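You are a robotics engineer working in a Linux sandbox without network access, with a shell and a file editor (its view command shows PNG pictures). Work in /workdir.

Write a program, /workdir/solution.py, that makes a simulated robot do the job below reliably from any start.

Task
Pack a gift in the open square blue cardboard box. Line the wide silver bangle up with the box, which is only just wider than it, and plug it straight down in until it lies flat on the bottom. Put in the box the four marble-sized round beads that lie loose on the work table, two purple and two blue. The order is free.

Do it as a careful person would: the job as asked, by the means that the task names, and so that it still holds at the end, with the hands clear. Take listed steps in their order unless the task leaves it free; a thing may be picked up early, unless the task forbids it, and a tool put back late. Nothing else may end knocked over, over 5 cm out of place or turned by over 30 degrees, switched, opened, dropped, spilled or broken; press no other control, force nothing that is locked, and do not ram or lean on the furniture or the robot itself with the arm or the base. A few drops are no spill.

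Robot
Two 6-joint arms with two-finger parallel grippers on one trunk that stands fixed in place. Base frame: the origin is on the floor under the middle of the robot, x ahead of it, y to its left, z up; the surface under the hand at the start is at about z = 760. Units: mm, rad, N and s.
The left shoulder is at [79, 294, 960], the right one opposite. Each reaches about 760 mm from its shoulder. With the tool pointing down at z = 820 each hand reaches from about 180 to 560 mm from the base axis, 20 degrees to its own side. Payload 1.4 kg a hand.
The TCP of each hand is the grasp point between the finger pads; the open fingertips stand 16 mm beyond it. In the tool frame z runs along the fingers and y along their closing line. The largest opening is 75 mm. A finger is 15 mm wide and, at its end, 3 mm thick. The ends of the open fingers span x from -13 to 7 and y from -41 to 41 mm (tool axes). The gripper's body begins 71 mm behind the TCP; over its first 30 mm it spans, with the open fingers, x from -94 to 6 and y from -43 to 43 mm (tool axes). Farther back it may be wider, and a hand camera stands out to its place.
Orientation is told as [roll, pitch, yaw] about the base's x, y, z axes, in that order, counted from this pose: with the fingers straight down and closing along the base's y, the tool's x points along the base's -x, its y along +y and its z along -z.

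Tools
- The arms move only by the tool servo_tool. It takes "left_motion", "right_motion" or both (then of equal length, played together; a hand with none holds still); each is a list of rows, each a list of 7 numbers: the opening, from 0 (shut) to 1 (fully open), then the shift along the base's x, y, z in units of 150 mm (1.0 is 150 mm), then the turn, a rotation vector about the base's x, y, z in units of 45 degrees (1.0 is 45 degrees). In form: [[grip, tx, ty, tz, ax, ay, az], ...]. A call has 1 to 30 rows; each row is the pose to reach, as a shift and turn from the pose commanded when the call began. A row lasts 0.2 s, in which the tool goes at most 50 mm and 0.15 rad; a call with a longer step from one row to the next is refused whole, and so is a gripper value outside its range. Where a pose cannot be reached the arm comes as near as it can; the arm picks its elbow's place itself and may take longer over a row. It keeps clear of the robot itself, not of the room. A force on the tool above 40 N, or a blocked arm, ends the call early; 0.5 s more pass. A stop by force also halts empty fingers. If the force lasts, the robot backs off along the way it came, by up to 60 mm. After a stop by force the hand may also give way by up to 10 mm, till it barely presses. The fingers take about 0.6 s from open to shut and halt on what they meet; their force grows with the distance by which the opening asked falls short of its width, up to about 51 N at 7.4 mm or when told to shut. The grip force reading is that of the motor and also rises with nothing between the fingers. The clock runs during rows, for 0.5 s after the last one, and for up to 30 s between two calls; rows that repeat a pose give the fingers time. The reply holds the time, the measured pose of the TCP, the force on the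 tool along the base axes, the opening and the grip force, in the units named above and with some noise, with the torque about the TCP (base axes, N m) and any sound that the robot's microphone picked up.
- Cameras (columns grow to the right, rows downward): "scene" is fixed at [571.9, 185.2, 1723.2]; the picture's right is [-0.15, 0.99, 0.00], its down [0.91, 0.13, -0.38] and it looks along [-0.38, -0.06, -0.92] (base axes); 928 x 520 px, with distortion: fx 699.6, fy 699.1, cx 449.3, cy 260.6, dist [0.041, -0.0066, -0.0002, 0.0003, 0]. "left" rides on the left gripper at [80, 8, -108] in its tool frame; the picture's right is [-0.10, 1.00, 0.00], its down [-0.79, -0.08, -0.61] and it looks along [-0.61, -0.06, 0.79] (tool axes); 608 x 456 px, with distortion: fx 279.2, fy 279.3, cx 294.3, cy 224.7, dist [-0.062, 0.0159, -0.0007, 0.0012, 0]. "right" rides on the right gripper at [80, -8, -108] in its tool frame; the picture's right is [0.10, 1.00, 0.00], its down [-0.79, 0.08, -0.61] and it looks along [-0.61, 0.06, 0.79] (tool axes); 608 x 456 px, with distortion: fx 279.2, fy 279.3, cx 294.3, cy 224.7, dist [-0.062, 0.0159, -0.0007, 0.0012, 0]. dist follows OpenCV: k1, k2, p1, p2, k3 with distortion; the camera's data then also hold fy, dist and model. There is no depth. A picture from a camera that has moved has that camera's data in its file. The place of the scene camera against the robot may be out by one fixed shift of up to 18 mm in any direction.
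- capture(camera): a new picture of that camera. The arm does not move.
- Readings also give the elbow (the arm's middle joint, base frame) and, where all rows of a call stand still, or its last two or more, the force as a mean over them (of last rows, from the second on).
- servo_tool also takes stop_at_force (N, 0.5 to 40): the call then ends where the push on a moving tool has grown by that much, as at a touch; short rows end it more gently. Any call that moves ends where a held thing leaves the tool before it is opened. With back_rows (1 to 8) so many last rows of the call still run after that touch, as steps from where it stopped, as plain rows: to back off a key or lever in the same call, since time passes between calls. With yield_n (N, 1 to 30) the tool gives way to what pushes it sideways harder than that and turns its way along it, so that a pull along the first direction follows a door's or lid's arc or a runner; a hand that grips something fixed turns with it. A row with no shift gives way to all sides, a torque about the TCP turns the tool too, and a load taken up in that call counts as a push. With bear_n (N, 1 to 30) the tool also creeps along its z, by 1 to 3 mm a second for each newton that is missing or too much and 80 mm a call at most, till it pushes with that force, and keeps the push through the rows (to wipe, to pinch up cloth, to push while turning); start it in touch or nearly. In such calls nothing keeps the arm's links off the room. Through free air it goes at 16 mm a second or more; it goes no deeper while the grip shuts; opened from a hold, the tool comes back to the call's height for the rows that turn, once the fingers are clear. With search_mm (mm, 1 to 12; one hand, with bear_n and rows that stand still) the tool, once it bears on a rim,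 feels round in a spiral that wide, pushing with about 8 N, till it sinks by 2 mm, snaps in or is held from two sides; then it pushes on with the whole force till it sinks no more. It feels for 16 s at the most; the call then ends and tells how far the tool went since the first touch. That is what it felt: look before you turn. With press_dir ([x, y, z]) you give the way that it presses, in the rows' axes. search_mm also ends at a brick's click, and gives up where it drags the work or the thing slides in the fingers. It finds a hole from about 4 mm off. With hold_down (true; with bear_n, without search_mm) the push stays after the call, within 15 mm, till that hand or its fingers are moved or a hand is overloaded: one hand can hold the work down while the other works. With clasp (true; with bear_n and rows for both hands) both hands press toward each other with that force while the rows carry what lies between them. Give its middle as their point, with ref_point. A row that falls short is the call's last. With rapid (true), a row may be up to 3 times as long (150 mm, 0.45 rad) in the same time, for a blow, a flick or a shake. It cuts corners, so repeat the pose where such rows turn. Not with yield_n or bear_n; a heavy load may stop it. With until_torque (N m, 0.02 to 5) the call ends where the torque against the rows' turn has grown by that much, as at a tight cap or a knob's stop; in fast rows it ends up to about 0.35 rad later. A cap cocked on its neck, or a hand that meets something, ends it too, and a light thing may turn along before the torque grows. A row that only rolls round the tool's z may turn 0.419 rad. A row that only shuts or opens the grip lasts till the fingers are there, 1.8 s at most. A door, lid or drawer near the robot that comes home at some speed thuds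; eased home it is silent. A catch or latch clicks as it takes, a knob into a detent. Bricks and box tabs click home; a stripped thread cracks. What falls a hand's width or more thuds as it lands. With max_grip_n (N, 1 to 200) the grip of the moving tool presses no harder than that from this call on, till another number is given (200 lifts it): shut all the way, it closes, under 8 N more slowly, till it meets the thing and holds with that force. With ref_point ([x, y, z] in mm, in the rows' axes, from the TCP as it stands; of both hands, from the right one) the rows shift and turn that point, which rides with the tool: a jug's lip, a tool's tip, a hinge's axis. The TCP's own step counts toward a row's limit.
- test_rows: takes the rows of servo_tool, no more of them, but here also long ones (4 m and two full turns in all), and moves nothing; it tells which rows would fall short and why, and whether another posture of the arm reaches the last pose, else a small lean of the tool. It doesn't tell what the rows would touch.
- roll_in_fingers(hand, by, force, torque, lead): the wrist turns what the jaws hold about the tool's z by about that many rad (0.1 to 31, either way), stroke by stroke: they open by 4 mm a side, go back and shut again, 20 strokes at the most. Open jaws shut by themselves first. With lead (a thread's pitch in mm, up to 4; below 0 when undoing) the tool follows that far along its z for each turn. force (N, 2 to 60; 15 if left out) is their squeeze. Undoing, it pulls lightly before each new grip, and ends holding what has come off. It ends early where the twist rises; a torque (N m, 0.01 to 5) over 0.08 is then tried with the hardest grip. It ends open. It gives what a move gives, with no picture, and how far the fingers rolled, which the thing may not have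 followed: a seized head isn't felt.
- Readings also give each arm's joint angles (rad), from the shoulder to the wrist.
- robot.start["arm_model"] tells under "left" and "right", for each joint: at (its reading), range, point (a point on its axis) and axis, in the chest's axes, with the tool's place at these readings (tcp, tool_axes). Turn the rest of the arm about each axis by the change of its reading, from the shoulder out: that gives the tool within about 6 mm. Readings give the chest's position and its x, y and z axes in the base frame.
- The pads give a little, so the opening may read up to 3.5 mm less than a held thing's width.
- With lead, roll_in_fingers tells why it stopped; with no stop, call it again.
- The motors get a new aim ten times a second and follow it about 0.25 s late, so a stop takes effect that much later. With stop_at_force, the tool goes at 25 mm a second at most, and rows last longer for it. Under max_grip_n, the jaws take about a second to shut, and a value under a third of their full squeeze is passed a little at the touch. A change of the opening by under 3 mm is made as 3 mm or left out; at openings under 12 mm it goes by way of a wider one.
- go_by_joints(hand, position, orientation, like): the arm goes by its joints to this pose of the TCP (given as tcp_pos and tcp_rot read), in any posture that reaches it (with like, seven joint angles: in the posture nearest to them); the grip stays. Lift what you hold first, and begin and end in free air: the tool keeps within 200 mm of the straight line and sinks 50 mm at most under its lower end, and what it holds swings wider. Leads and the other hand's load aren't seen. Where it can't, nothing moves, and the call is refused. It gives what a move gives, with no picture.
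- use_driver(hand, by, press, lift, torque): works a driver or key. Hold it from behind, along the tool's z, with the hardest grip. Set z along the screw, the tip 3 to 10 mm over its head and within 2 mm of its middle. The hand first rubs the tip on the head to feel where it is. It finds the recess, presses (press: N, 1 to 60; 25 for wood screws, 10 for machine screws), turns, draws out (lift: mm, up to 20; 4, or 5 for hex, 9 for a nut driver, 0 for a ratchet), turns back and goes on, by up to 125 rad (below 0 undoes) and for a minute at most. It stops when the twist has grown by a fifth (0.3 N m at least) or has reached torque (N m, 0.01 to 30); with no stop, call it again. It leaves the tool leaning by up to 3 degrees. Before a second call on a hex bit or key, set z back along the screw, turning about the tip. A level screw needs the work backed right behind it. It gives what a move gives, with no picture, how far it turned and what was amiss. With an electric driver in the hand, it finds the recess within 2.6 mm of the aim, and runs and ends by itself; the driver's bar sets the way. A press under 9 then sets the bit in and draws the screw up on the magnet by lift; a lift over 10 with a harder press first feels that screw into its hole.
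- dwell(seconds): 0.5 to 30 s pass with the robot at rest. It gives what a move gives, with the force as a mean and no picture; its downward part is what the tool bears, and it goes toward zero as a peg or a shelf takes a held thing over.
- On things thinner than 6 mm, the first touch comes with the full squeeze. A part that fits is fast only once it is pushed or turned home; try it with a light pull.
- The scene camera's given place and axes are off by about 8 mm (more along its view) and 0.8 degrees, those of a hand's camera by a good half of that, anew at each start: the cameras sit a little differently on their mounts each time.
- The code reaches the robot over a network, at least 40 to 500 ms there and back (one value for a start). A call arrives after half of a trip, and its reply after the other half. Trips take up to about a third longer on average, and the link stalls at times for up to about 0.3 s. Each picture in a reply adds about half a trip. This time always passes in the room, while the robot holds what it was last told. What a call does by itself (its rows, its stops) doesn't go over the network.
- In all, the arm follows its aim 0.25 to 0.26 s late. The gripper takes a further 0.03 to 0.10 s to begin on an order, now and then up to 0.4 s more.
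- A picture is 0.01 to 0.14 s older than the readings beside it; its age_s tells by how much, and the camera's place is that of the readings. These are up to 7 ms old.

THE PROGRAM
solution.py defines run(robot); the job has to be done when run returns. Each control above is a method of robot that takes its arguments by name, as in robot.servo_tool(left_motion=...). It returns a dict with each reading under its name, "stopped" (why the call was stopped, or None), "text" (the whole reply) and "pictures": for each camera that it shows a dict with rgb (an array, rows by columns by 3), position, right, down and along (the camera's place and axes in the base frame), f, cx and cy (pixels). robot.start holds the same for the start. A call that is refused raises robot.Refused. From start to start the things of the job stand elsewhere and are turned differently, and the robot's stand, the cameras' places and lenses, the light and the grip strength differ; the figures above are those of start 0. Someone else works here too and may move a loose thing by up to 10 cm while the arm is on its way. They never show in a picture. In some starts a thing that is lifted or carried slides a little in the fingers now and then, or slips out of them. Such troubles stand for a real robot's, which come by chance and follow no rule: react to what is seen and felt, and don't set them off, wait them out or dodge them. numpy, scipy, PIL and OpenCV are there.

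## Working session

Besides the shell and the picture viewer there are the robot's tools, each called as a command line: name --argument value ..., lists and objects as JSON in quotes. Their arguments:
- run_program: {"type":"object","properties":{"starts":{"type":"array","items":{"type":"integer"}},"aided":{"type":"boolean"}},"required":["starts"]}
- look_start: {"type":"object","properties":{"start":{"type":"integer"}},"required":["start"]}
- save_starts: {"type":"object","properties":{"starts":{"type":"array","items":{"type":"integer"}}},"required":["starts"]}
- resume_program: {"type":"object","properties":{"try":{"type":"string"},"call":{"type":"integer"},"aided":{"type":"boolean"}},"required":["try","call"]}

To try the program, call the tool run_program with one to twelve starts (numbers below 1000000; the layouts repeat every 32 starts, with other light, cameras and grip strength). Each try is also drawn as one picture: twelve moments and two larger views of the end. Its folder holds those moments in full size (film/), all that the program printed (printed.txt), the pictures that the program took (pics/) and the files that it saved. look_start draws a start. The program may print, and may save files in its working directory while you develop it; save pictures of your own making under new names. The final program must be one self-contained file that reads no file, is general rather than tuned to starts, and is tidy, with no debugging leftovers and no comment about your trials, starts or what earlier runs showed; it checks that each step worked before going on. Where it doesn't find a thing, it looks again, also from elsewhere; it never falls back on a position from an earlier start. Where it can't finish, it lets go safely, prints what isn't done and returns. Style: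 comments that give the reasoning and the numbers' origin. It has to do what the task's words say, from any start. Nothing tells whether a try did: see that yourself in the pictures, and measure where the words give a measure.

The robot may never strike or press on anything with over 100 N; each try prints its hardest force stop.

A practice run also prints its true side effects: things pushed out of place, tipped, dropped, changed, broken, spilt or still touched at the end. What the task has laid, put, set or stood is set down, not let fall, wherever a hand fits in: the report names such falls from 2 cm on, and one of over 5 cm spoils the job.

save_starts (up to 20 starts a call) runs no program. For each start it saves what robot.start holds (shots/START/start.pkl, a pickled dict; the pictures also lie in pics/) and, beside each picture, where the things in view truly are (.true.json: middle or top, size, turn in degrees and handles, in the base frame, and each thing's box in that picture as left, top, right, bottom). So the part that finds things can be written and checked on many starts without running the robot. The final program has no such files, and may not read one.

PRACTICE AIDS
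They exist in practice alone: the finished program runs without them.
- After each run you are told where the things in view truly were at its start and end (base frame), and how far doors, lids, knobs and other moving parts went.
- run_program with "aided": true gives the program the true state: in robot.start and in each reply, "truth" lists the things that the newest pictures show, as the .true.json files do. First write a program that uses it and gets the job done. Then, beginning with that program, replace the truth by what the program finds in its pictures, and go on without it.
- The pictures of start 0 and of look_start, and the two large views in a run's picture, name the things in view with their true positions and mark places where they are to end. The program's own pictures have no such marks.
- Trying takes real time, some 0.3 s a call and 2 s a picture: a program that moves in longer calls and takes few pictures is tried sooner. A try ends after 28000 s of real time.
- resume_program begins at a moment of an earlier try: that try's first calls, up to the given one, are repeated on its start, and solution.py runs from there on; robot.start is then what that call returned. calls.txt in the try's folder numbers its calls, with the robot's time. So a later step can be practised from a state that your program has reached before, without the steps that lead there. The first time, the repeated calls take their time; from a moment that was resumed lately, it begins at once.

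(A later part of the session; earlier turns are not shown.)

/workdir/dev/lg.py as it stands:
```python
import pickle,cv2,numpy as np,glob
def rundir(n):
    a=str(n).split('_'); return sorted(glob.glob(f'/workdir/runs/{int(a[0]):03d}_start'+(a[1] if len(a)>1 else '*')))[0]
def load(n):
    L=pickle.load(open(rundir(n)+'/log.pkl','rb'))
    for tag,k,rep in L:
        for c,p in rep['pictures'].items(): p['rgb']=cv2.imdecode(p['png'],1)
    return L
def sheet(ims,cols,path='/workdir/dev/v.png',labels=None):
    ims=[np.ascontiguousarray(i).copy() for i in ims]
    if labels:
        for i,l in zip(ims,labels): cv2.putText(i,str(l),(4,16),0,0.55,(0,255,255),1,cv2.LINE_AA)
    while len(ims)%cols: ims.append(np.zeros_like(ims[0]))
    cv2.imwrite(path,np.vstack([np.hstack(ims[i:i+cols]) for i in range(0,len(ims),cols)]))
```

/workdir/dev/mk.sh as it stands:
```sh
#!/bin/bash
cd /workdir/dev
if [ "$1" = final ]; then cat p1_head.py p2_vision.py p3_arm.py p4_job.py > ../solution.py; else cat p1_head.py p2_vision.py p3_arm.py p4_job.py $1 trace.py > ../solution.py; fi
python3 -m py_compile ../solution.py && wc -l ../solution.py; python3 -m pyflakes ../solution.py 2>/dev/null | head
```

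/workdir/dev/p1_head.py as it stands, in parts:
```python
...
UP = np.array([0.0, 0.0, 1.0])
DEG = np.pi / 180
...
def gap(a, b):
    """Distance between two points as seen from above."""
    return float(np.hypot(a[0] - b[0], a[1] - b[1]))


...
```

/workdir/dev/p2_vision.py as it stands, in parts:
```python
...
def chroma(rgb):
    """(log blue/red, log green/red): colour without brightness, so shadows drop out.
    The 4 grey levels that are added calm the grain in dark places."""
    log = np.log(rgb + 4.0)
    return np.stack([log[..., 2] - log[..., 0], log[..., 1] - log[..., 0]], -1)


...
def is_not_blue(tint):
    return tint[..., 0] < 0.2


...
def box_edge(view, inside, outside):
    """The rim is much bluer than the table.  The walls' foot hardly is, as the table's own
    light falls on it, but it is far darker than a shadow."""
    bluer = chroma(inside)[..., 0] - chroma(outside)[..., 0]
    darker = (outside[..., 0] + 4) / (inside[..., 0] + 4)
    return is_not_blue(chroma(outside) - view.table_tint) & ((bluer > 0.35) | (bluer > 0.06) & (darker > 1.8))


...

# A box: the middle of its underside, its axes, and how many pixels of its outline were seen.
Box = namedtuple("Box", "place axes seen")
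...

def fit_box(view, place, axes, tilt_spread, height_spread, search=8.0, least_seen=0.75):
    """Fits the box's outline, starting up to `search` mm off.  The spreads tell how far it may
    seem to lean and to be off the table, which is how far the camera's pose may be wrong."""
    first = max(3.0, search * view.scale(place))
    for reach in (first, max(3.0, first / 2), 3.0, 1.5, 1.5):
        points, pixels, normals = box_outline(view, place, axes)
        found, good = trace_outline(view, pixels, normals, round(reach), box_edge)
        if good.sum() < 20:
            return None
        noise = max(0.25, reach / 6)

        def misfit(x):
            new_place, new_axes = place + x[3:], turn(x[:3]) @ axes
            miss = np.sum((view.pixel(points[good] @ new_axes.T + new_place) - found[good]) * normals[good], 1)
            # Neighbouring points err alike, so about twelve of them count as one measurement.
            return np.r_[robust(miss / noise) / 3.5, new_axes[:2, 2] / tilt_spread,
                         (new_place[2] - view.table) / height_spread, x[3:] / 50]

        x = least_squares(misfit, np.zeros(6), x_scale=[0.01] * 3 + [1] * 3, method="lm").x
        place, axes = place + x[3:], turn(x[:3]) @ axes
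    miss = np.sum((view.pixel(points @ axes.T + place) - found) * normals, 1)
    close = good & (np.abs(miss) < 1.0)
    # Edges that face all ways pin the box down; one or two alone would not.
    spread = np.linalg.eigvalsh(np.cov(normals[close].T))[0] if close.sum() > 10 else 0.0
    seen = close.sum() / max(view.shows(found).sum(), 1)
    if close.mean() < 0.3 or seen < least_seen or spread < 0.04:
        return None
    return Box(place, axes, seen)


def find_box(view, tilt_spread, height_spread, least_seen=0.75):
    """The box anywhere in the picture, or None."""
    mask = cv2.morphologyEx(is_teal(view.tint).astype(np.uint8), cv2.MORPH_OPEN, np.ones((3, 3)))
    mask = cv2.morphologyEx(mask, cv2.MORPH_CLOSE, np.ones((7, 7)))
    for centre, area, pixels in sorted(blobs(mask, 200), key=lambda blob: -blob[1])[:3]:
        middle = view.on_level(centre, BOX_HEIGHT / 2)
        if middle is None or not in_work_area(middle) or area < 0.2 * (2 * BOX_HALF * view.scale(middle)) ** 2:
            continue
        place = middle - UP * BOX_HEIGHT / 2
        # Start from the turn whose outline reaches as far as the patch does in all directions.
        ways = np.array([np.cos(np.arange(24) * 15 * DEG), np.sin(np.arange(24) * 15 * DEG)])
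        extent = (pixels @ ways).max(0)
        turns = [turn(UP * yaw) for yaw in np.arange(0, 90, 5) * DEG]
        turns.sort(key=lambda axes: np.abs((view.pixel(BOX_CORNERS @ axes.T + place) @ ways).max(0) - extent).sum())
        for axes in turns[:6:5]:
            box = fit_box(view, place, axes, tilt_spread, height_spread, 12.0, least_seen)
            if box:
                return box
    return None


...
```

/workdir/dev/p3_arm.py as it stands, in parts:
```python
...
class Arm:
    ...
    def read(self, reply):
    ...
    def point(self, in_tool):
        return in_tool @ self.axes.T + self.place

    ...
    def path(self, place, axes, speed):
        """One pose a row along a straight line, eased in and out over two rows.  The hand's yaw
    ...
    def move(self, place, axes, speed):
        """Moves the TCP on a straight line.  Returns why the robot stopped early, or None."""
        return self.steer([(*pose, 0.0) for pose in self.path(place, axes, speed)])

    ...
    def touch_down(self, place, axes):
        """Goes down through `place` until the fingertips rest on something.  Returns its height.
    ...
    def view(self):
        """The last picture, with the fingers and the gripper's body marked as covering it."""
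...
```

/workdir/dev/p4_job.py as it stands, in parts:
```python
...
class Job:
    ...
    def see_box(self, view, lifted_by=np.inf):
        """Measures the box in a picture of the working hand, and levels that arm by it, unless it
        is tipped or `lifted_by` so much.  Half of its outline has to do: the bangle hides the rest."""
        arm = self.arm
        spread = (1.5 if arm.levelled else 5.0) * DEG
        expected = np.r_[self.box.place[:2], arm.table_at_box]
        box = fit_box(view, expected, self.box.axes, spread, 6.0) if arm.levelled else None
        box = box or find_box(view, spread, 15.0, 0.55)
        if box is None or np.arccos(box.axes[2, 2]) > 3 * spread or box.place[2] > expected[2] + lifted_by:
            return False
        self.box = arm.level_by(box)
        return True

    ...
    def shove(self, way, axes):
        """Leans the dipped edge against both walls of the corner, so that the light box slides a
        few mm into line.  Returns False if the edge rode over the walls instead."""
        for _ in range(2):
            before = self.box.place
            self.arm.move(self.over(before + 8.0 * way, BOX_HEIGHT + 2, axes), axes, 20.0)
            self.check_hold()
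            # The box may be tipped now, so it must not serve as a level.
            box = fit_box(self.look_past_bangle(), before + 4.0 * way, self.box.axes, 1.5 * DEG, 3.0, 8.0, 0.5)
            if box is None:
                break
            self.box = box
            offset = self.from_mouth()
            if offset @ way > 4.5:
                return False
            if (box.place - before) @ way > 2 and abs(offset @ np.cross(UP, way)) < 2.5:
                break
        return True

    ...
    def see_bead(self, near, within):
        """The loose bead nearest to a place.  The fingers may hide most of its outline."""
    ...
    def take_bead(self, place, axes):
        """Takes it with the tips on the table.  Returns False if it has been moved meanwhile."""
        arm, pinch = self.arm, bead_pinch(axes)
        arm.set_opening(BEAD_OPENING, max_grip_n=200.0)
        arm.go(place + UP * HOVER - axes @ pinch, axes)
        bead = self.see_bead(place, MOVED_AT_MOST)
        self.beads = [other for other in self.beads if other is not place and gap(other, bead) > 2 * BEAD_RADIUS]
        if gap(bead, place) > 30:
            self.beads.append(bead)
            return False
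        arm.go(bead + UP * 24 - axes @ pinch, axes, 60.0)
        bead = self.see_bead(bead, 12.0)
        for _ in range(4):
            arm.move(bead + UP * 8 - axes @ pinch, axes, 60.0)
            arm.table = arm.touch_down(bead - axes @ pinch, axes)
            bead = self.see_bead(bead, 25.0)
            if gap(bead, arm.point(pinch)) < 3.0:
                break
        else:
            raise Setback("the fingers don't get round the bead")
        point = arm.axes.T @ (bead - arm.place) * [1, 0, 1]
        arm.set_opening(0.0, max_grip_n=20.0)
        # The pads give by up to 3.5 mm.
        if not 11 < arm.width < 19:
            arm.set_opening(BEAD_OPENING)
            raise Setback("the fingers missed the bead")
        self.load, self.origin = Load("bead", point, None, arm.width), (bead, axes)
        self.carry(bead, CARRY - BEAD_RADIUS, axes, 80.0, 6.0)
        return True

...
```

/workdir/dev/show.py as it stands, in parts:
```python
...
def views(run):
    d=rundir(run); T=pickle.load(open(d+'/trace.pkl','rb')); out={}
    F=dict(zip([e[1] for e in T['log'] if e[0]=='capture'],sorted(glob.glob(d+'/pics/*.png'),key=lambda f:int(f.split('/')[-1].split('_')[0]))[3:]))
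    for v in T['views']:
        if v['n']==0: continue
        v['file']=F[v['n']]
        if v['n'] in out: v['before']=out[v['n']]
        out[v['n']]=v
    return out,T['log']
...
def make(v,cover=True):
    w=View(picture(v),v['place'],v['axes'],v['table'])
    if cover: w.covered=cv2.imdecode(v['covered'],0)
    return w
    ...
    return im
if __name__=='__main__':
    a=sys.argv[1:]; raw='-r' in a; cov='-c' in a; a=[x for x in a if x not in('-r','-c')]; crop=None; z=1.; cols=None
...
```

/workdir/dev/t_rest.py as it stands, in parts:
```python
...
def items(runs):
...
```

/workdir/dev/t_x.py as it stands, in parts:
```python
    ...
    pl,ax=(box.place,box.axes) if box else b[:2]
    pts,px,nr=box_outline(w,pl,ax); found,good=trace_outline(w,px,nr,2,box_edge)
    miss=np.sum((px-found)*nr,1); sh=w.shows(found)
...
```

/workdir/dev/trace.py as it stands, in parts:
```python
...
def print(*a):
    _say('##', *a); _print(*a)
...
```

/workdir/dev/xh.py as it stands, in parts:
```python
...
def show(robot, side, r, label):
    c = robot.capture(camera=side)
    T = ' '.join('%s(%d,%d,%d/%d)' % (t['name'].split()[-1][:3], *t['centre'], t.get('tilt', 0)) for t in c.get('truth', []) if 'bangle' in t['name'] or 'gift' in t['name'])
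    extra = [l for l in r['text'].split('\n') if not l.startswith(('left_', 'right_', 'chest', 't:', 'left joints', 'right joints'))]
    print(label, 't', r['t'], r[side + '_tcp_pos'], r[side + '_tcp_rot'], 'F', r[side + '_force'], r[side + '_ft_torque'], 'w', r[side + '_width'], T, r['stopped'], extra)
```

View /workdir/dev/v.png

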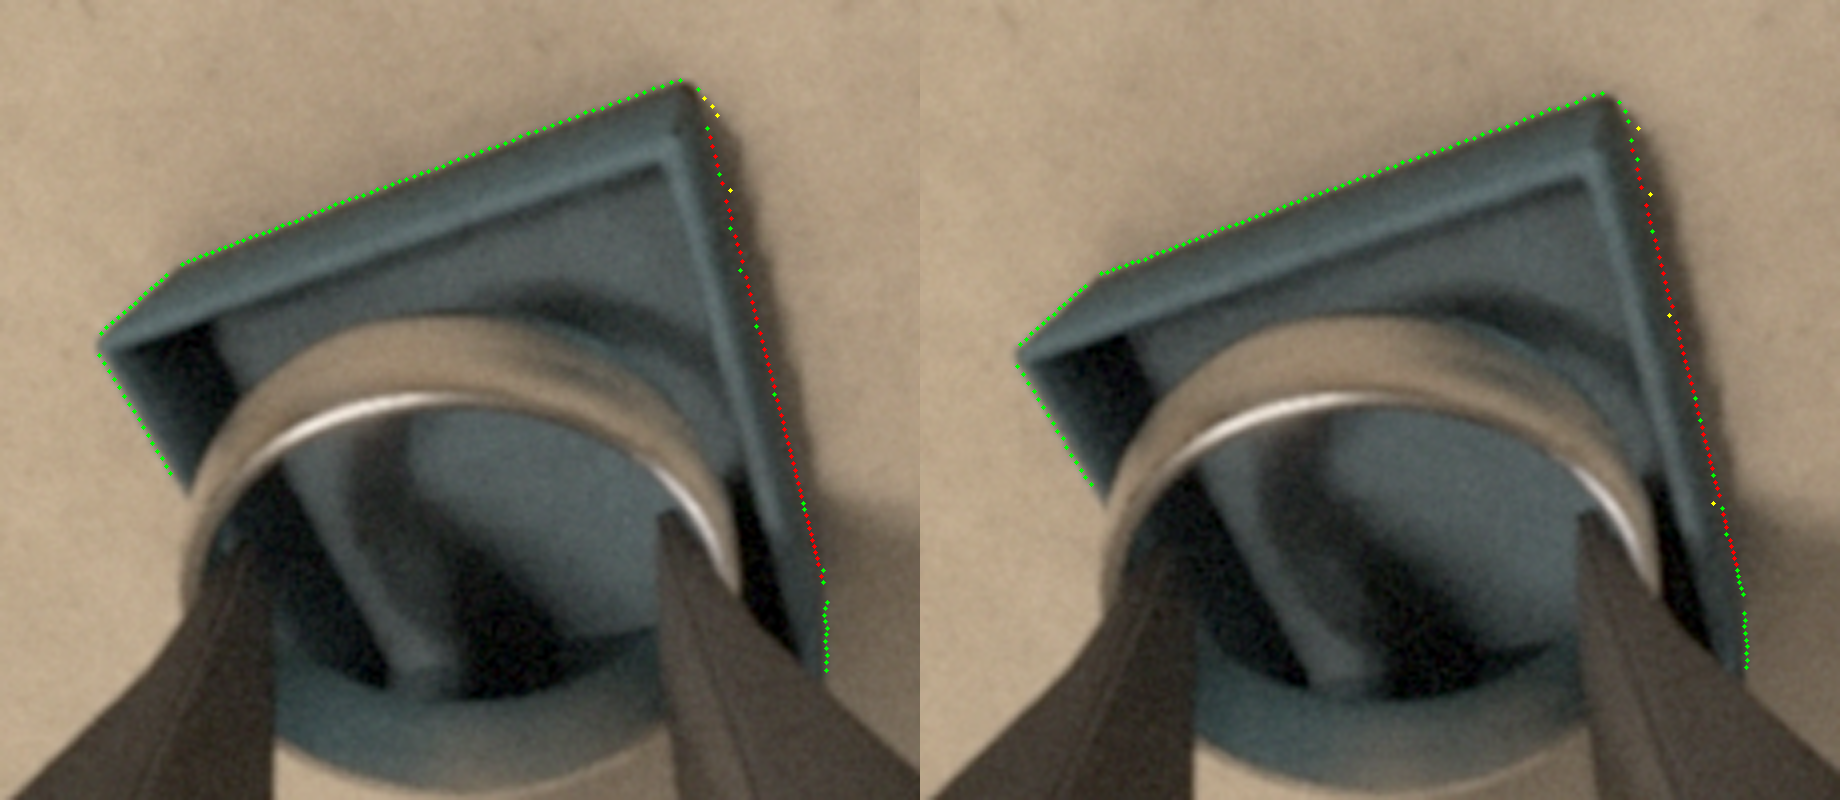

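```bash
cd /workdir/dev; python3 tt.py 36_100 46 72 | cut -c1-170; echo ...; python3 tt.py 36_100 322 352 | cut -c1-170; python3 show.py 36_100 20 25 27 29 -n 4 -z 2 170 40 400 280
```

```text
[47] t=65 l opening 34 -> 34.6 force 0.1 moved [0.1 0.1 -0.1] F [2.6, -0.3, -1.0]
[48] t=66 l to [408 217.9 822.4] rpy [-0.1 -10 -13.8] err [0.9 -0.1 1.7] F [-0.6, -1.1, -1.8] w 34.6
[49] t=70 l to [255 515 950] rpy [0 0 50] err [1.4 -0.6 1.8] F [-1.0, -2.1, 0.1] w 34.6
[50] scene TRUE  | Box [373.1 114.6 751.3] yaw 77.0 lean [0.1 -0.2] 0.75 |  | Ring [391.8 233.9 762.5] lean [0 0.1] 0.44 | Bead [348 386.5 768] | Bead [332.6 -194 768] | 
[51] t=72 l opening 75 -> 74.9 force 0.1 moved [0.4 0.4 0.4] F [-2.2, -3.2, -1.3]
[52] t=76 l to [373.1 114.6 841.3] rpy [0 -10 -30.6] err [2.3 -2.3 2.2] F [-6.5, 4.0, 0.2] w 74.9
[53] left TRUE  | None | Box [395.5 93.7 759.3] yaw 75.4 lean [0.3 0.1] 0.82 | 
[54] t=78 l to [412.4 213.6 830.6] rpy [-0 -10 -13.8] err [-0.3 0.6 1.6] F [-5.0, 0.0, 0.2] w 74.9
[55] left TRUE  | Ring [412.4 217.6 777.2] lean [0.5 0.1] 0.28
[56] t=80 l to [410.3 218.1 807.2] rpy [-0 -10 -13.8] err [-0.8 0.2 1.8] F [-0.1, -0.6, 1.5] w 74.9
[57] left TRUE  | Ring [411.8 217.5 777] lean [1.2 -0.2] 0.36
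[58] t=82 l opening 26 -> 26.2 force 0.0 moved [-1.1 0 -1.7] F [-1.0, -0.6, 0.6]
[59] t=84 l to [409.7 218.1 781.9] rpy [-0 -10 -13.8] err [0.3 -0.5 0.4] F [-1.7, 1.1, 1.4] w 26.2
[60] t=85 l to [409.7 218.1 767.9] rpy [-0 -10 -13.8] err [0.7 -0.3 8.7] F [-3.3, -0.1, 7.9] w 26.2
[62] left TRUE  | Ring [410.8 217.2 778.7] lean [0.2 -0.3] 0.24
[63] t=88 l to [408.6 217.7 783.7] rpy [-0 -10 -13.8] err [-0.5 0.1 -0.3] F [3.8, -0.6, -0.8] w 26.2
[64] left TRUE  | Ring [410.7 216.5 778.7] lean [0.6 -0.4] 0.26
[65] t=94 l opening 75 -> 49.7 force 0.0 moved [-1.2 -0 0.1] F [3.3, 0.2, -1.1]
[66] left TRUE  | Ring [410.1 215.9 778.7] lean [0.9 -0.1] 0.20
[67] t=96 l to [406.8 217.9 828.5] rpy [-0 -10 -13.8] err [-1 0.9 -2.1] F [0.1, 0.4, -3.4] w 49.7
[68] t=98 l to [394.7 97.5 827.7] rpy [-12.4 -3.2 -30.1] err [1.7 2.7 -0.9] F [-4.9, 2.5, -0.8] w 49.7
[69] left TRUE  | None | Box [395 93.9 759.4] yaw 75.3 lean [-0.2 0.2] 0.75
[70] t=100 l to [393.5 97.8 819.8] rpy [-12.4 -3.2 -30.1] err [1.2 1.8 -0.4] F [-2.9, 2.6, 0.8] w 49.7
[71] left TRUE  | None | None
## the box isn't seen on the table under the bangle
[72] t=102 l to [394.7 99.6 826.8] rpy [-11.9 -3.3 -30.1] err [-1.1 1.1 -3.4] F [-4.3, 1.2, -4.2] w 49.7
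...
[322] t=450 l opening 35 -> 34.3 force 0.1 moved [0 -0.1 -0] F [1.6, -0.7, -0.9]
[323] t=452 l to [386.8 207.7 822.1] rpy [-0 -9.5 -16.2] err [1.5 -0.6 1.1] F [0.4, -0.6, -3.2] w 34.3
[324] t=455 l to [255 515 950] rpy [0 0 50] err [0.6 -1.4 0.4] F [-3.4, -2.6, -1.9] w 34.3
[325] scene TRUE  | Box [373.1 114.7 751] yaw 77.0 lean [0.1 -0.2] 0.75 |  | Ring [371.3 222.1 766.9] lean [0.1 -0] 0.38 | Bead [348.3 386.6 768] | Bead [332.6 -194 768] 
[326] t=457 l opening 75 -> 74.5 force 0.0 moved [0.4 -0.1 -0.2] F [0.6, 0.0, -0.4]
[327] t=461 l to [373.1 114.7 841] rpy [0 -10 -30.6] err [1.1 0.2 1.6] F [-3.9, 3.7, 0.1] w 74.5
[328] left TRUE  | None | Box [396 94.3 759.6] yaw 75.2 lean [0.4 -0.3] 0.85 | 
[329] t=463 l to [392.6 202 835.8] rpy [-0 -10 -16.4] err [-0 -0.2 -0.7] F [3.4, -1.0, -0.6] w 74.5
[330] left TRUE  | Ring [391.1 207.5 778.6] lean [1.1 0.3] 0.29
[331] t=465 l to [389 208.1 808.6] rpy [-0 -10 -16.4] err [0.5 -0.2 1.6] F [0.0, -0.9, 2.7] w 74.5
[332] left TRUE  | Ring [390.7 207.3 776.8] lean [1.2 0.2] 0.33
[333] t=468 l opening 26 -> 25.9 force 0.0 moved [-1 -0.1 -1.1] F [-1.8, -0.7, 1.8]
[334] t=469 l to [388.6 207.9 781.8] rpy [-0 -10 -16.4] err [0 -0.7 1.1] F [0.1, 0.2, 1.3] w 25.9
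[335] t=470 l to [388.6 207.9 767.8] rpy [-0 -10 -16.4] err [0 -0.1 9] F [-1.2, 0.3, 7.9] w 25.9
[337] left TRUE  | Ring [389.6 206.6 778.7] lean [0.1 -0.3] 0.25
[338] t=473 l to [387.5 207.2 783.6] rpy [-0 -10 -16.4] err [0.7 -0.3 0.4] F [1.5, 0.2, -2.4] w 25.9
[339] left TRUE  | Ring [389.4 205.4 778.7] lean [0.5 -0.5] 0.30
[340] t=479 l opening 75 -> 51.1 force 0.0 moved [0 -0 0.2] F [1.8, 0.4, -1.9]
[341] left TRUE  | Ring [389.4 205.3 778.7] lean [1 -0.3] 0.21
[342] t=481 l to [388.2 206.9 829.3] rpy [-0 -10 -16.4] err [-2.5 1.2 -1.8] F [0.0, -0.2, -4.4] w 51.1
[343] t=483 l to [397.2 96.7 828.7] rpy [-12.3 -3.2 -30.1] err [0.3 1.4 -1.1] F [-6.8, 3.7, -0.7] w 51.1
[344] left TRUE  | Box [395.1 94.1 759.5] yaw 75.3 lean [-0.5 0.1] 0.84
[345] t=485 l to [395.2 96.9 820.7] rpy [-12.3 -3.2 -30.1] err [0.2 1 -0.9] F [2.2, -0.2, 1.0] w 51.1
[346] left TRUE  | Box [395.1 94.4 759.4] yaw 75.4 lean [0.1 0.3] 0.79
[347] t=486 l to [395.9 97.4 810] rpy [-12.3 -3.2 -30.1] err [0.2 0.5 0.2] F [-1.0, 1.0, 0.0] w 51.1
[348] left TRUE  | None | Box [396 95.7 759.3] yaw 75.5 lean [0.2 -0.2] 0.69
[349] t=489 l to [407.2 104.3 810] rpy [-12.3 -3.2 -30.1] err [-0.2 -0.8 -0.2] F [-5.3, 1.4, 0.1] w 51.1
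[350] left TRUE  | Box [403.2 98.4 759.2] yaw 76.9 lean [-0 -0] 0.64
[351] t=494 l press moved [-3.8 -0.5 -14] turned [6.1 -10.1 0.2] F [3.5, -1.8, 1.2] [-0.14, 0.13, -0.05] w 51.4
[352] t=500 l press moved [-4.7 0.9 -12.7] turned [1.5 -1.4 -0.4] F [-1.4, -0.3, 26.1] [0.34, -0.36, -0.05] w 51.4
```

View /workdir/dev/v.png

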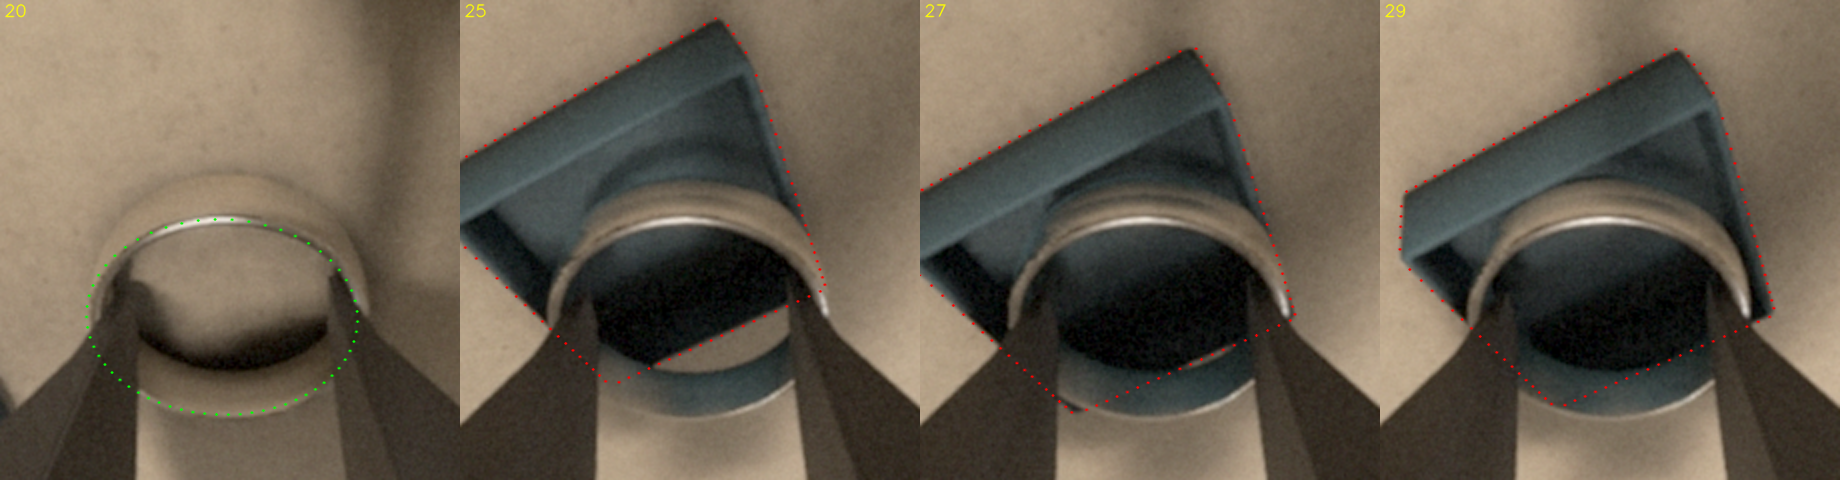

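```bash
cd /workdir/dev; cat > t_edge.py <<'E'
from show import *
import show,glob,os
from multiprocessing import Pool
G=show.__dict__; old=box_edge
def mk(b,d):
    def f(view, inside, outside):
        bluer = chroma(inside)[..., 0] - chroma(outside)[..., 0]
        darker = (outside[..., 0] + 4) / (inside[..., 0] + 4)
        return is_not_blue(chroma(outside) - view.table_tint) & ((bluer > 0.35) | (bluer > 0.06) & (darker > 1.8) | (bluer > b) & (darker > d))
    return f
VARS=[old,mk(0.2,1.2),mk(0.16,1.15)]
def job(run):
    V,_=views(run); out=[]
    for n,v in sorted(V.items()):
        B=[x for k,x in v['found'] if k=='Box']
        if not v['info'] or not B or (run=='36_100' and n>80): continue
        w=make(v); b=B[-1]; res=[]; rng=np.random.default_rng(n)
        start=b[0]+np.r_[rng.normal(0,2,2),0]
        for f in VARS:
            G['box_edge']=f; box=fit_box(w,start,b[1],1.5*DEG,6.0,8.0,0.0)
            res.append((box.seen,*(box.place+box.axes[:,2]*26)) if box else (0,np.nan,np.nan,np.nan))
        # starts that are far off: how good does a wrong fit look?
        wrong=[]
        for d in (14,22):
            a=rng.uniform(0,7); s=b[0]+d*np.array([np.cos(a),np.sin(a),0])
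            for f in VARS[:2]:
                G['box_edge']=f; box=fit_box(w,s,b[1],1.5*DEG,6.0,8.0,0.0)
                wrong.append(box.seen if box and gap(box.place,b[0])>2.5 else 0)
        out.append((run,n,res,wrong))
    return out
if __name__=='__main__':
    runs=[os.path.basename(d).lstrip('0').replace('start','') for d in sorted(glob.glob('../runs/026_*')+glob.glob('../runs/03[156]_*')) if os.path.exists(d+'/trace.pkl')]
    cv2.setNumThreads(1)
    with Pool(2) as p: R=sum(p.map(job,runs),[])
    np.set_printoptions(precision=2,suppress=True,linewidth=200)
    A=np.array([r[2] for r in R]); W=np.array([r[3] for r in R]); print(len(R))
    for i in range(len(VARS)):
        d=np.linalg.norm(A[:,i,1:]-A[:,0,1:],axis=1)
        print(i,'seen pct 0,1,5,25,50',np.percentile(A[:,i,0],[0,1,5,25,50]),'under .75:',(A[:,i,0]<.75).sum(),'shift pct 50,95,99,100',np.nanpercentile(d,[50,95,99,100]))
    for k in range(4): print('wrong fits',k,(W[:,k]>0).sum(),np.sort(W[:,k])[::-1][:14])
    print([(R[i][0],R[i][1],A[i,:,0]) for i in np.argsort(A[:,1,0])[:10]])
E
time python3 t_edge.py
```

```text
427
0 seen pct 0,1,5,25,50 [0.69 0.83 0.93 0.97 0.99] under .75: 3 shift pct 50,95,99,100 [0. 0. 0. 0.]
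1 seen pct 0,1,5,25,50 [0.75 0.87 0.92 0.97 1.  ] under .75: 1 shift pct 50,95,99,100 [0.   0.01 0.07 0.38]
2 seen pct 0,1,5,25,50 [0.75 0.85 0.92 0.97 0.99] under .75: 1 shift pct 50,95,99,100 [0.   0.01 0.1  0.41]
wrong fits 0 96 [0.73 0.62 0.47 0.47 0.46 0.46 0.46 0.45 0.45 0.45 0.45 0.45 0.45 0.44]
wrong fits 1 94 [0.73 0.62 0.61 0.47 0.47 0.46 0.46 0.46 0.46 0.46 0.45 0.45 0.45 0.45]
wrong fits 2 58 [0.8  0.48 0.48 0.47 0.46 0.45 0.45 0.45 0.45 0.44 0.44 0.44 0.44 0.44]
wrong fits 3 53 [0.92 0.5  0.49 0.48 0.47 0.47 0.47 0.45 0.45 0.45 0.44 0.44 0.44 0.44]
[('31_78', 144, array([0.75, 0.75, 0.75])), ('36_110', 216, array([0.83, 0.83, 0.83])), ('31_78', 210, array([0.83, 0.83, 0.83])), ('31_76', 60, array([0.85, 0.85, 0.85])), ('31_72', 118, array([0.87, 0.87, 0.87])), ('31_72', 146, array([0.87, 0.87, 0.87])), ('36_100', 34, array([0.78, 0.88, 0.86])), ('26_68', 60, array([0.88, 0.88, 0.88])), ('36_105', 95, array([0.88, 0.88, 0.89])), ('31_72', 144, array([0.89, 0.89, 0.89]))]
real	1m37.245s
user	3m6.227s
sys	0m0.880s
```

```bash
cd /workdir/dev; for r in 98 109; do n=$(grep -B2 "get round" ../runs/036_start$r/trace.txt | grep -o '^\[[0-9]*\]' | tr -d '[]' | tail -1); echo "== $r $n"; python3 tt.py 36_$r $((n-27)) $n | cut -c1-150; done
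```

```text
== 98 131
[104] left TRUE  | Box [485 -6.2 765.7] yaw 70.4 lean [-0.2 0.2] 0.92 | Bead [478.7 -19 777.5] | Bead [500.7 6 777.5]
[105] t=162 l to [255 515 950] rpy [0 0 50] err [-1.9 -1 1] F [-2.7, -3.5, -1.6] w 75.0
[106] t=166 r to [484.7 -6 855.5] rpy [0 -20 34.7] err [-0 -0 0.9] F [-8.9, -6.6, -0.4] w 75.0
[107] right TRUE  | Box [482.2 7 759.5] yaw 67.5 lean [0.3 0.4] 0.99 | Bead [476.7 -4.3 772] | Bead [499.7 20.7 772]
[108] t=167 r opening 34 -> 34.3 force 0.0 moved [0.6 0.4 0.8] F [-2.9, -1.8, 0.2]
[109] t=170 r to [480.9 -241.7 835.2] rpy [0 -10 7.9] err [-4.1 -0.1 -1] F [-5.0, -0.2, 0.4] w 34.3
[110] right TRUE  | Bead [493.8 -248.6 768] | Bead [477.5 -116.7 768] | Bead [479.3 0.4 768] | Bead [501.6 23.6 768] | Bead [630.3 95.8 768] | Bead [6
[111] t=172 r to [492.2 -248.8 800.9] rpy [0 -10 7.9] err [0.2 0.9 1.1] F [-5.8, -0.3, 1.0] w 34.3
[112] right TRUE  | Bead [493.4 -248.8 768] | Bead [477.4 -117.3 768] | Bead [626.2 -70.5 768] | Bead [621.6 41.1 768] | Bead [630.6 89.2 768] | Bead 
[113] t=174 r to [491.8 -249 784.9] rpy [0 -10 7.9] err [1 1.1 2.4] F [-4.2, -0.5, 3.0] w 34.3
[114] t=175 r to [491.8 -249 768.9] rpy [0 -10 7.9] err [2.3 1 6.5] F [3.2, 0.7, 6.2] w 34.3
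[116] right TRUE  | Bead [493.7 -248.5 767.6] | Bead [477.6 -116 767.6] | Bead [620 44.1 767.6] | Bead [671.9 63.5 767.6]
[117] t=178 r to [492.2 -248.7 784.5] rpy [0 -10 7.9] err [1.6 0.3 -2.4] F [2.8, 0.4, -2.6] w 34.3
[118] t=179 r to [492.2 -248.7 768.5] rpy [0 -10 7.9] err [3.8 1 7.2] F [2.6, 1.3, 5.8] w 34.3
[119] t=180 r to [492.2 -248.7 760.5] rpy [0 -10 7.9] err [3.8 0.8 14.9] F [-3.0, 0.7, 6.0] w 34.2
[121] right TRUE  | Bead [494 -248 767.4] | Bead [477.6 -115.4 767.4] | Bead [620.2 44.8 767.4] | Bead [630.5 94.4 767.4] | Bead [671.5 64.4 767.4]
[122] t=182 r to [492.4 -248.2 784.4] rpy [0 -10 7.9] err [0.5 -0.2 -1.8] F [-4.8, -0.4, -1.7] w 34.3
[123] t=184 r to [492.4 -248.2 768.4] rpy [0 -10 7.9] err [4 2.2 7.2] F [0.5, 0.2, 4.5] w 34.3
[124] t=185 r to [492.4 -248.2 760.4] rpy [0 -10 7.9] err [4.3 0.2 14.7] F [-5.1, -0.4, 7.1] w 34.3
[126] right TRUE  | Bead [493.5 -248.6 767.4] | Bead [477.6 -115.9 767.4] | Bead [621.1 43.1 767.4] | Bead [671.4 62.7 767.4]
[127] t=188 r to [492 -248.8 784.4] rpy [0 -10 7.9] err [0.1 0 -1.6] F [-1.1, -0.1, -2.0] w 34.3
[128] t=189 r to [492 -248.8 768.4] rpy [0 -10 7.9] err [2.2 1.3 7.2] F [-2.6, -0.4, 4.9] w 34.2
[129] t=190 r to [492 -248.8 760.4] rpy [0 -10 7.9] err [2.2 -0.1 14.6] F [-4.5, 0.4, 7.3] w 34.2
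[131] right TRUE  | Bead [493.3 -248.5 767.5] | Bead [477.1 -116.1 767.5] | Bead [620.4 40 767.5] | Bead [670.1 61.7 767.5]
## the fingers don't get round the bead
== 109 119
[92] t=155 l to [463.6 122.4 846.7] rpy [-0 -10 -23.7] err [0.4 -0.9 -0] F [5.2, -1.9, -0.1] w 75.0
[93] left TRUE  | Box [463.5 122 757.3] yaw 49.7 lean [0.5 -0.3] 0.99 | Bead [452.3 126.6 769.1] | Bead [477.3 114.6 769.1]
[96] t=158 l opening 34 -> 34.4 force 0.0 moved [-1.3 0.8 -0.2] F [5.0, -3.0, -0.9]
[97] t=161 l to [356.4 -190.5 853.6] rpy [0 -35 -58.8] err [0.7 2.6 2.3] F [-1.0, 2.9, 0.1] w 34.4
[98] left TRUE  | Bead [360.6 -205.1 765.1] | Bead [386.6 -292 765.1]
[99] t=164 l to [357.3 -199.6 798.2] rpy [0 -35 -58.8] err [0.6 -0.1 3.4] F [-2.0, 2.8, 2.1] w 34.4
[100] left TRUE  | Bead [362.3 -209.4 765.1] | Bead [391.1 -304.3 765.1]
[101] t=166 l to [359 -203.9 782.2] rpy [0 -35 -58.8] err [0.5 0.6 1] F [-3.7, 5.9, 0.9] w 34.4
[102] t=168 l to [359 -203.9 766.2] rpy [0 -35 -58.8] err [1 -0.9 15.2] F [-2.5, 4.9, 5.7] w 34.3
[104] left TRUE  | Bead [355.3 -194.6 773.1] | Bead [381.2 -280 773.1]
[105] t=171 l to [352 -189.2 790.2] rpy [0 -35 -58.8] err [1.4 2 -4] F [5.6, -12.4, -2.0] w 34.4
[106] t=173 l to [352 -189.2 774.2] rpy [0 -35 -58.8] err [-0.1 -1.7 7.5] F [1.2, -0.1, 3.5] w 34.4
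[107] t=174 l to [352 -189.2 766.2] rpy [0 -35 -58.8] err [2.2 -2.6 15.1] F [-2.6, 5.4, 4.5] w 34.4
[109] left TRUE  | Bead [355.3 -194.7 773.1] | Bead [382.4 -282.4 773.1]
[110] t=177 l to [352 -189.3 790.3] rpy [0 -35 -58.8] err [-0.3 2 -6] F [0.7, -1.4, -2.5] w 34.4
[111] t=179 l to [352 -189.3 774.3] rpy [0 -35 -58.8] err [0.7 -2.1 7.2] F [-0.2, -0.1, 3.7] w 34.4
[112] t=180 l to [352 -189.3 766.3] rpy [0 -35 -58.8] err [1.4 -2.2 15.1] F [-3.5, 4.8, 4.5] w 34.4
[114] left TRUE  | Bead [354.1 -193.6 773.8] | Bead [380.9 -280.2 773.8]
[115] t=183 l to [350.8 -188.1 790.9] rpy [0 -35 -58.8] err [1.1 -0.9 -2.4] F [3.7, -4.6, -2.4] w 34.4
[116] t=185 l to [350.8 -188.1 774.9] rpy [0 -35 -58.8] err [1.6 -2.6 6.5] F [-4.9, 8.1, 3.1] w 34.4
[117] t=186 l to [350.8 -188.1 766.9] rpy [0 -35 -58.8] err [2.9 -4.9 14.4] F [-3.5, 7.4, 4.5] w 34.4
[119] left TRUE  | Bead [355.8 -194.8 773.3] | Bead [382.5 -282 773.3]
## the fingers don't get round the bead
```

```bash
cd /workdir/dev; python3 - <<'E'
def sub(f,a,b):
    s=open(f).read(); assert s.count(a)==1,(f,a,s.count(a)); open(f,'w').write(s.replace(a,b))
f='p2_vision.py'
sub(f,'''    """The rim is much bluer than the table.  The walls' foot hardly is, as the table's own
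    light falls on it, but it is far darker than a shadow."""
    bluer = chroma(inside)[..., 0] - chroma(outside)[..., 0]
    darker = (outside[..., 0] + 4) / (inside[..., 0] + 4)
    return is_not_blue(chroma(outside) - view.table_tint) & ((bluer > 0.35) | (bluer > 0.06) & (darker > 1.8))
''','''    """The rim is much bluer than the table.  The walls' foot hardly is, as the table's own light
    falls on it, but it is far darker than a shadow.  In the box's shadow it is a little of both."""
    bluer = chroma(inside)[..., 0] - chroma(outside)[..., 0]
    darker = (outside[..., 0] + 4) / (inside[..., 0] + 4)
    stands_out = (bluer > 0.35) | (bluer > 0.06) & (darker > 1.8) | (bluer > 0.2) & (darker > 1.2)
    return stands_out & is_not_blue(chroma(outside) - view.table_tint)
''')
sub(f,'''def fit_box(view, place, axes, tilt_spread, height_spread, search=8.0, least_seen=0.75):''','''def fit_box(view, place, axes, tilt_spread, height_spread, least_seen, search=8.0):''')
sub(f,'''def find_box(view, tilt_spread, height_spread, least_seen=0.75):''','''def find_box(view, tilt_spread, height_spread, least_seen):''')
sub(f,'''fit_box(view, place, axes, tilt_spread, height_spread, 12.0, least_seen)''','''fit_box(view, place, axes, tilt_spread, height_spread, least_seen, 12.0)''')
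sub(f,'''# A box: the middle of its underside, its axes, and how many pixels of its outline were seen.''','''# A box: the middle of its underside, its axes, and the share of its uncovered outline that was seen.''')
f='p4_job.py'
sub(f,'''        box = fit_box(view, expected, self.box.axes, spread, 6.0) if arm.levelled else None
        box = box or find_box(view, spread, 15.0, 0.55)
''','''        box = fit_box(view, expected, self.box.axes, spread, 6.0, 0.55) if arm.levelled else None
        # Up to half of the outline also fits a box that has been moved, so a poor fit gets a rival.
        if box is None or box.seen < 0.75:
            box = max(filter(None, (box, find_box(view, spread, 15.0, 0.55))), key=lambda fit: fit.seen, default=None)
''')
sub(f,'''1.5 * DEG, 3.0, 8.0, 0.5)''','''1.5 * DEG, 3.0, 0.5)''')
sub(f,'''        bead = self.see_bead(bead, 12.0)
        for _ in range(4):
            arm.move(bead + UP * 8 - axes @ pinch, axes, 60.0)
            arm.table = arm.touch_down(bead - axes @ pinch, axes)
            bead = self.see_bead(bead, 25.0)
''','''        bead, skid = self.see_bead(bead, 12.0), np.zeros(3)
        for _ in range(4):
            aim = bead - skid
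            arm.move(aim + UP * 8 - axes @ pinch, axes, 60.0)
            arm.table = arm.touch_down(aim - axes @ pinch, axes)
            # The tips may skid a few mm as they land; a further try allows for that.
            bead, skid = self.see_bead(bead, 25.0), (arm.point(pinch) - aim) * [1, 1, 0]
''')
E
grep -n "fit_box(\|find_box(" p2_vision.py p4_job.py; ./mk.sh; awk 'length>120' p?_*[a-z].py | head
```

```text
p2_vision.py:253:def fit_box(view, place, axes, tilt_spread, height_spread, least_seen, search=8.0):
p2_vision.py:283:def find_box(view, tilt_spread, height_spread, least_seen):
p2_vision.py:298:            box = fit_box(view, place, axes, tilt_spread, height_spread, least_seen, 12.0)
p4_job.py:95:        box = find_box(view, tilt_spread, height_spread, 0.5)
p4_job.py:134:        box = fit_box(view, expected, self.box.axes, spread, 6.0, 0.55) if arm.levelled else None
p4_job.py:137:            box = max(filter(None, (box, find_box(view, spread, 15.0, 0.55))), key=lambda fit: fit.seen, default=None)
p4_job.py:415:            box = fit_box(self.look_past_bangle(), before + 4.0 * way, self.box.axes, 1.5 * DEG, 3.0, 0.5)
p4_job.py:467:        box = find_box(self.look_past_bangle(), 5 * DEG, 25.0, 0.5)
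1681 ../solution.py
                place = np.r_[arm.chain.pivots[0, :2] + radius * np.array([np.cos(heading), np.sin(heading)]), TABLE_Z + 150]
        box = (arm.levelled and fit_box(view, expected, self.box.axes, spread, 6.0)) or find_box(view, spread, 15.0, least_seen)
        outside = np.abs((points - self.box.place) @ self.box.axes - UP * BOX_HEIGHT / 2) - [BOX_HALF, BOX_HALF, BOX_HEIGHT / 2]
        self.load = self.gripped = Load("bangle", arm.axes.T @ (top - arm.place), BANGLE_HEIGHT, arm.axes.T @ UP, arm.width)
                        np.linalg.norm(middle + offset + fingers - other, axis=1).min() - BEAD_RADIUS) for other in others]
            view.cover(circle(arm.point(self.load.point), unit(arm.point(self.load.point) - view.place), BEAD_RADIUS, 16), 6)
```

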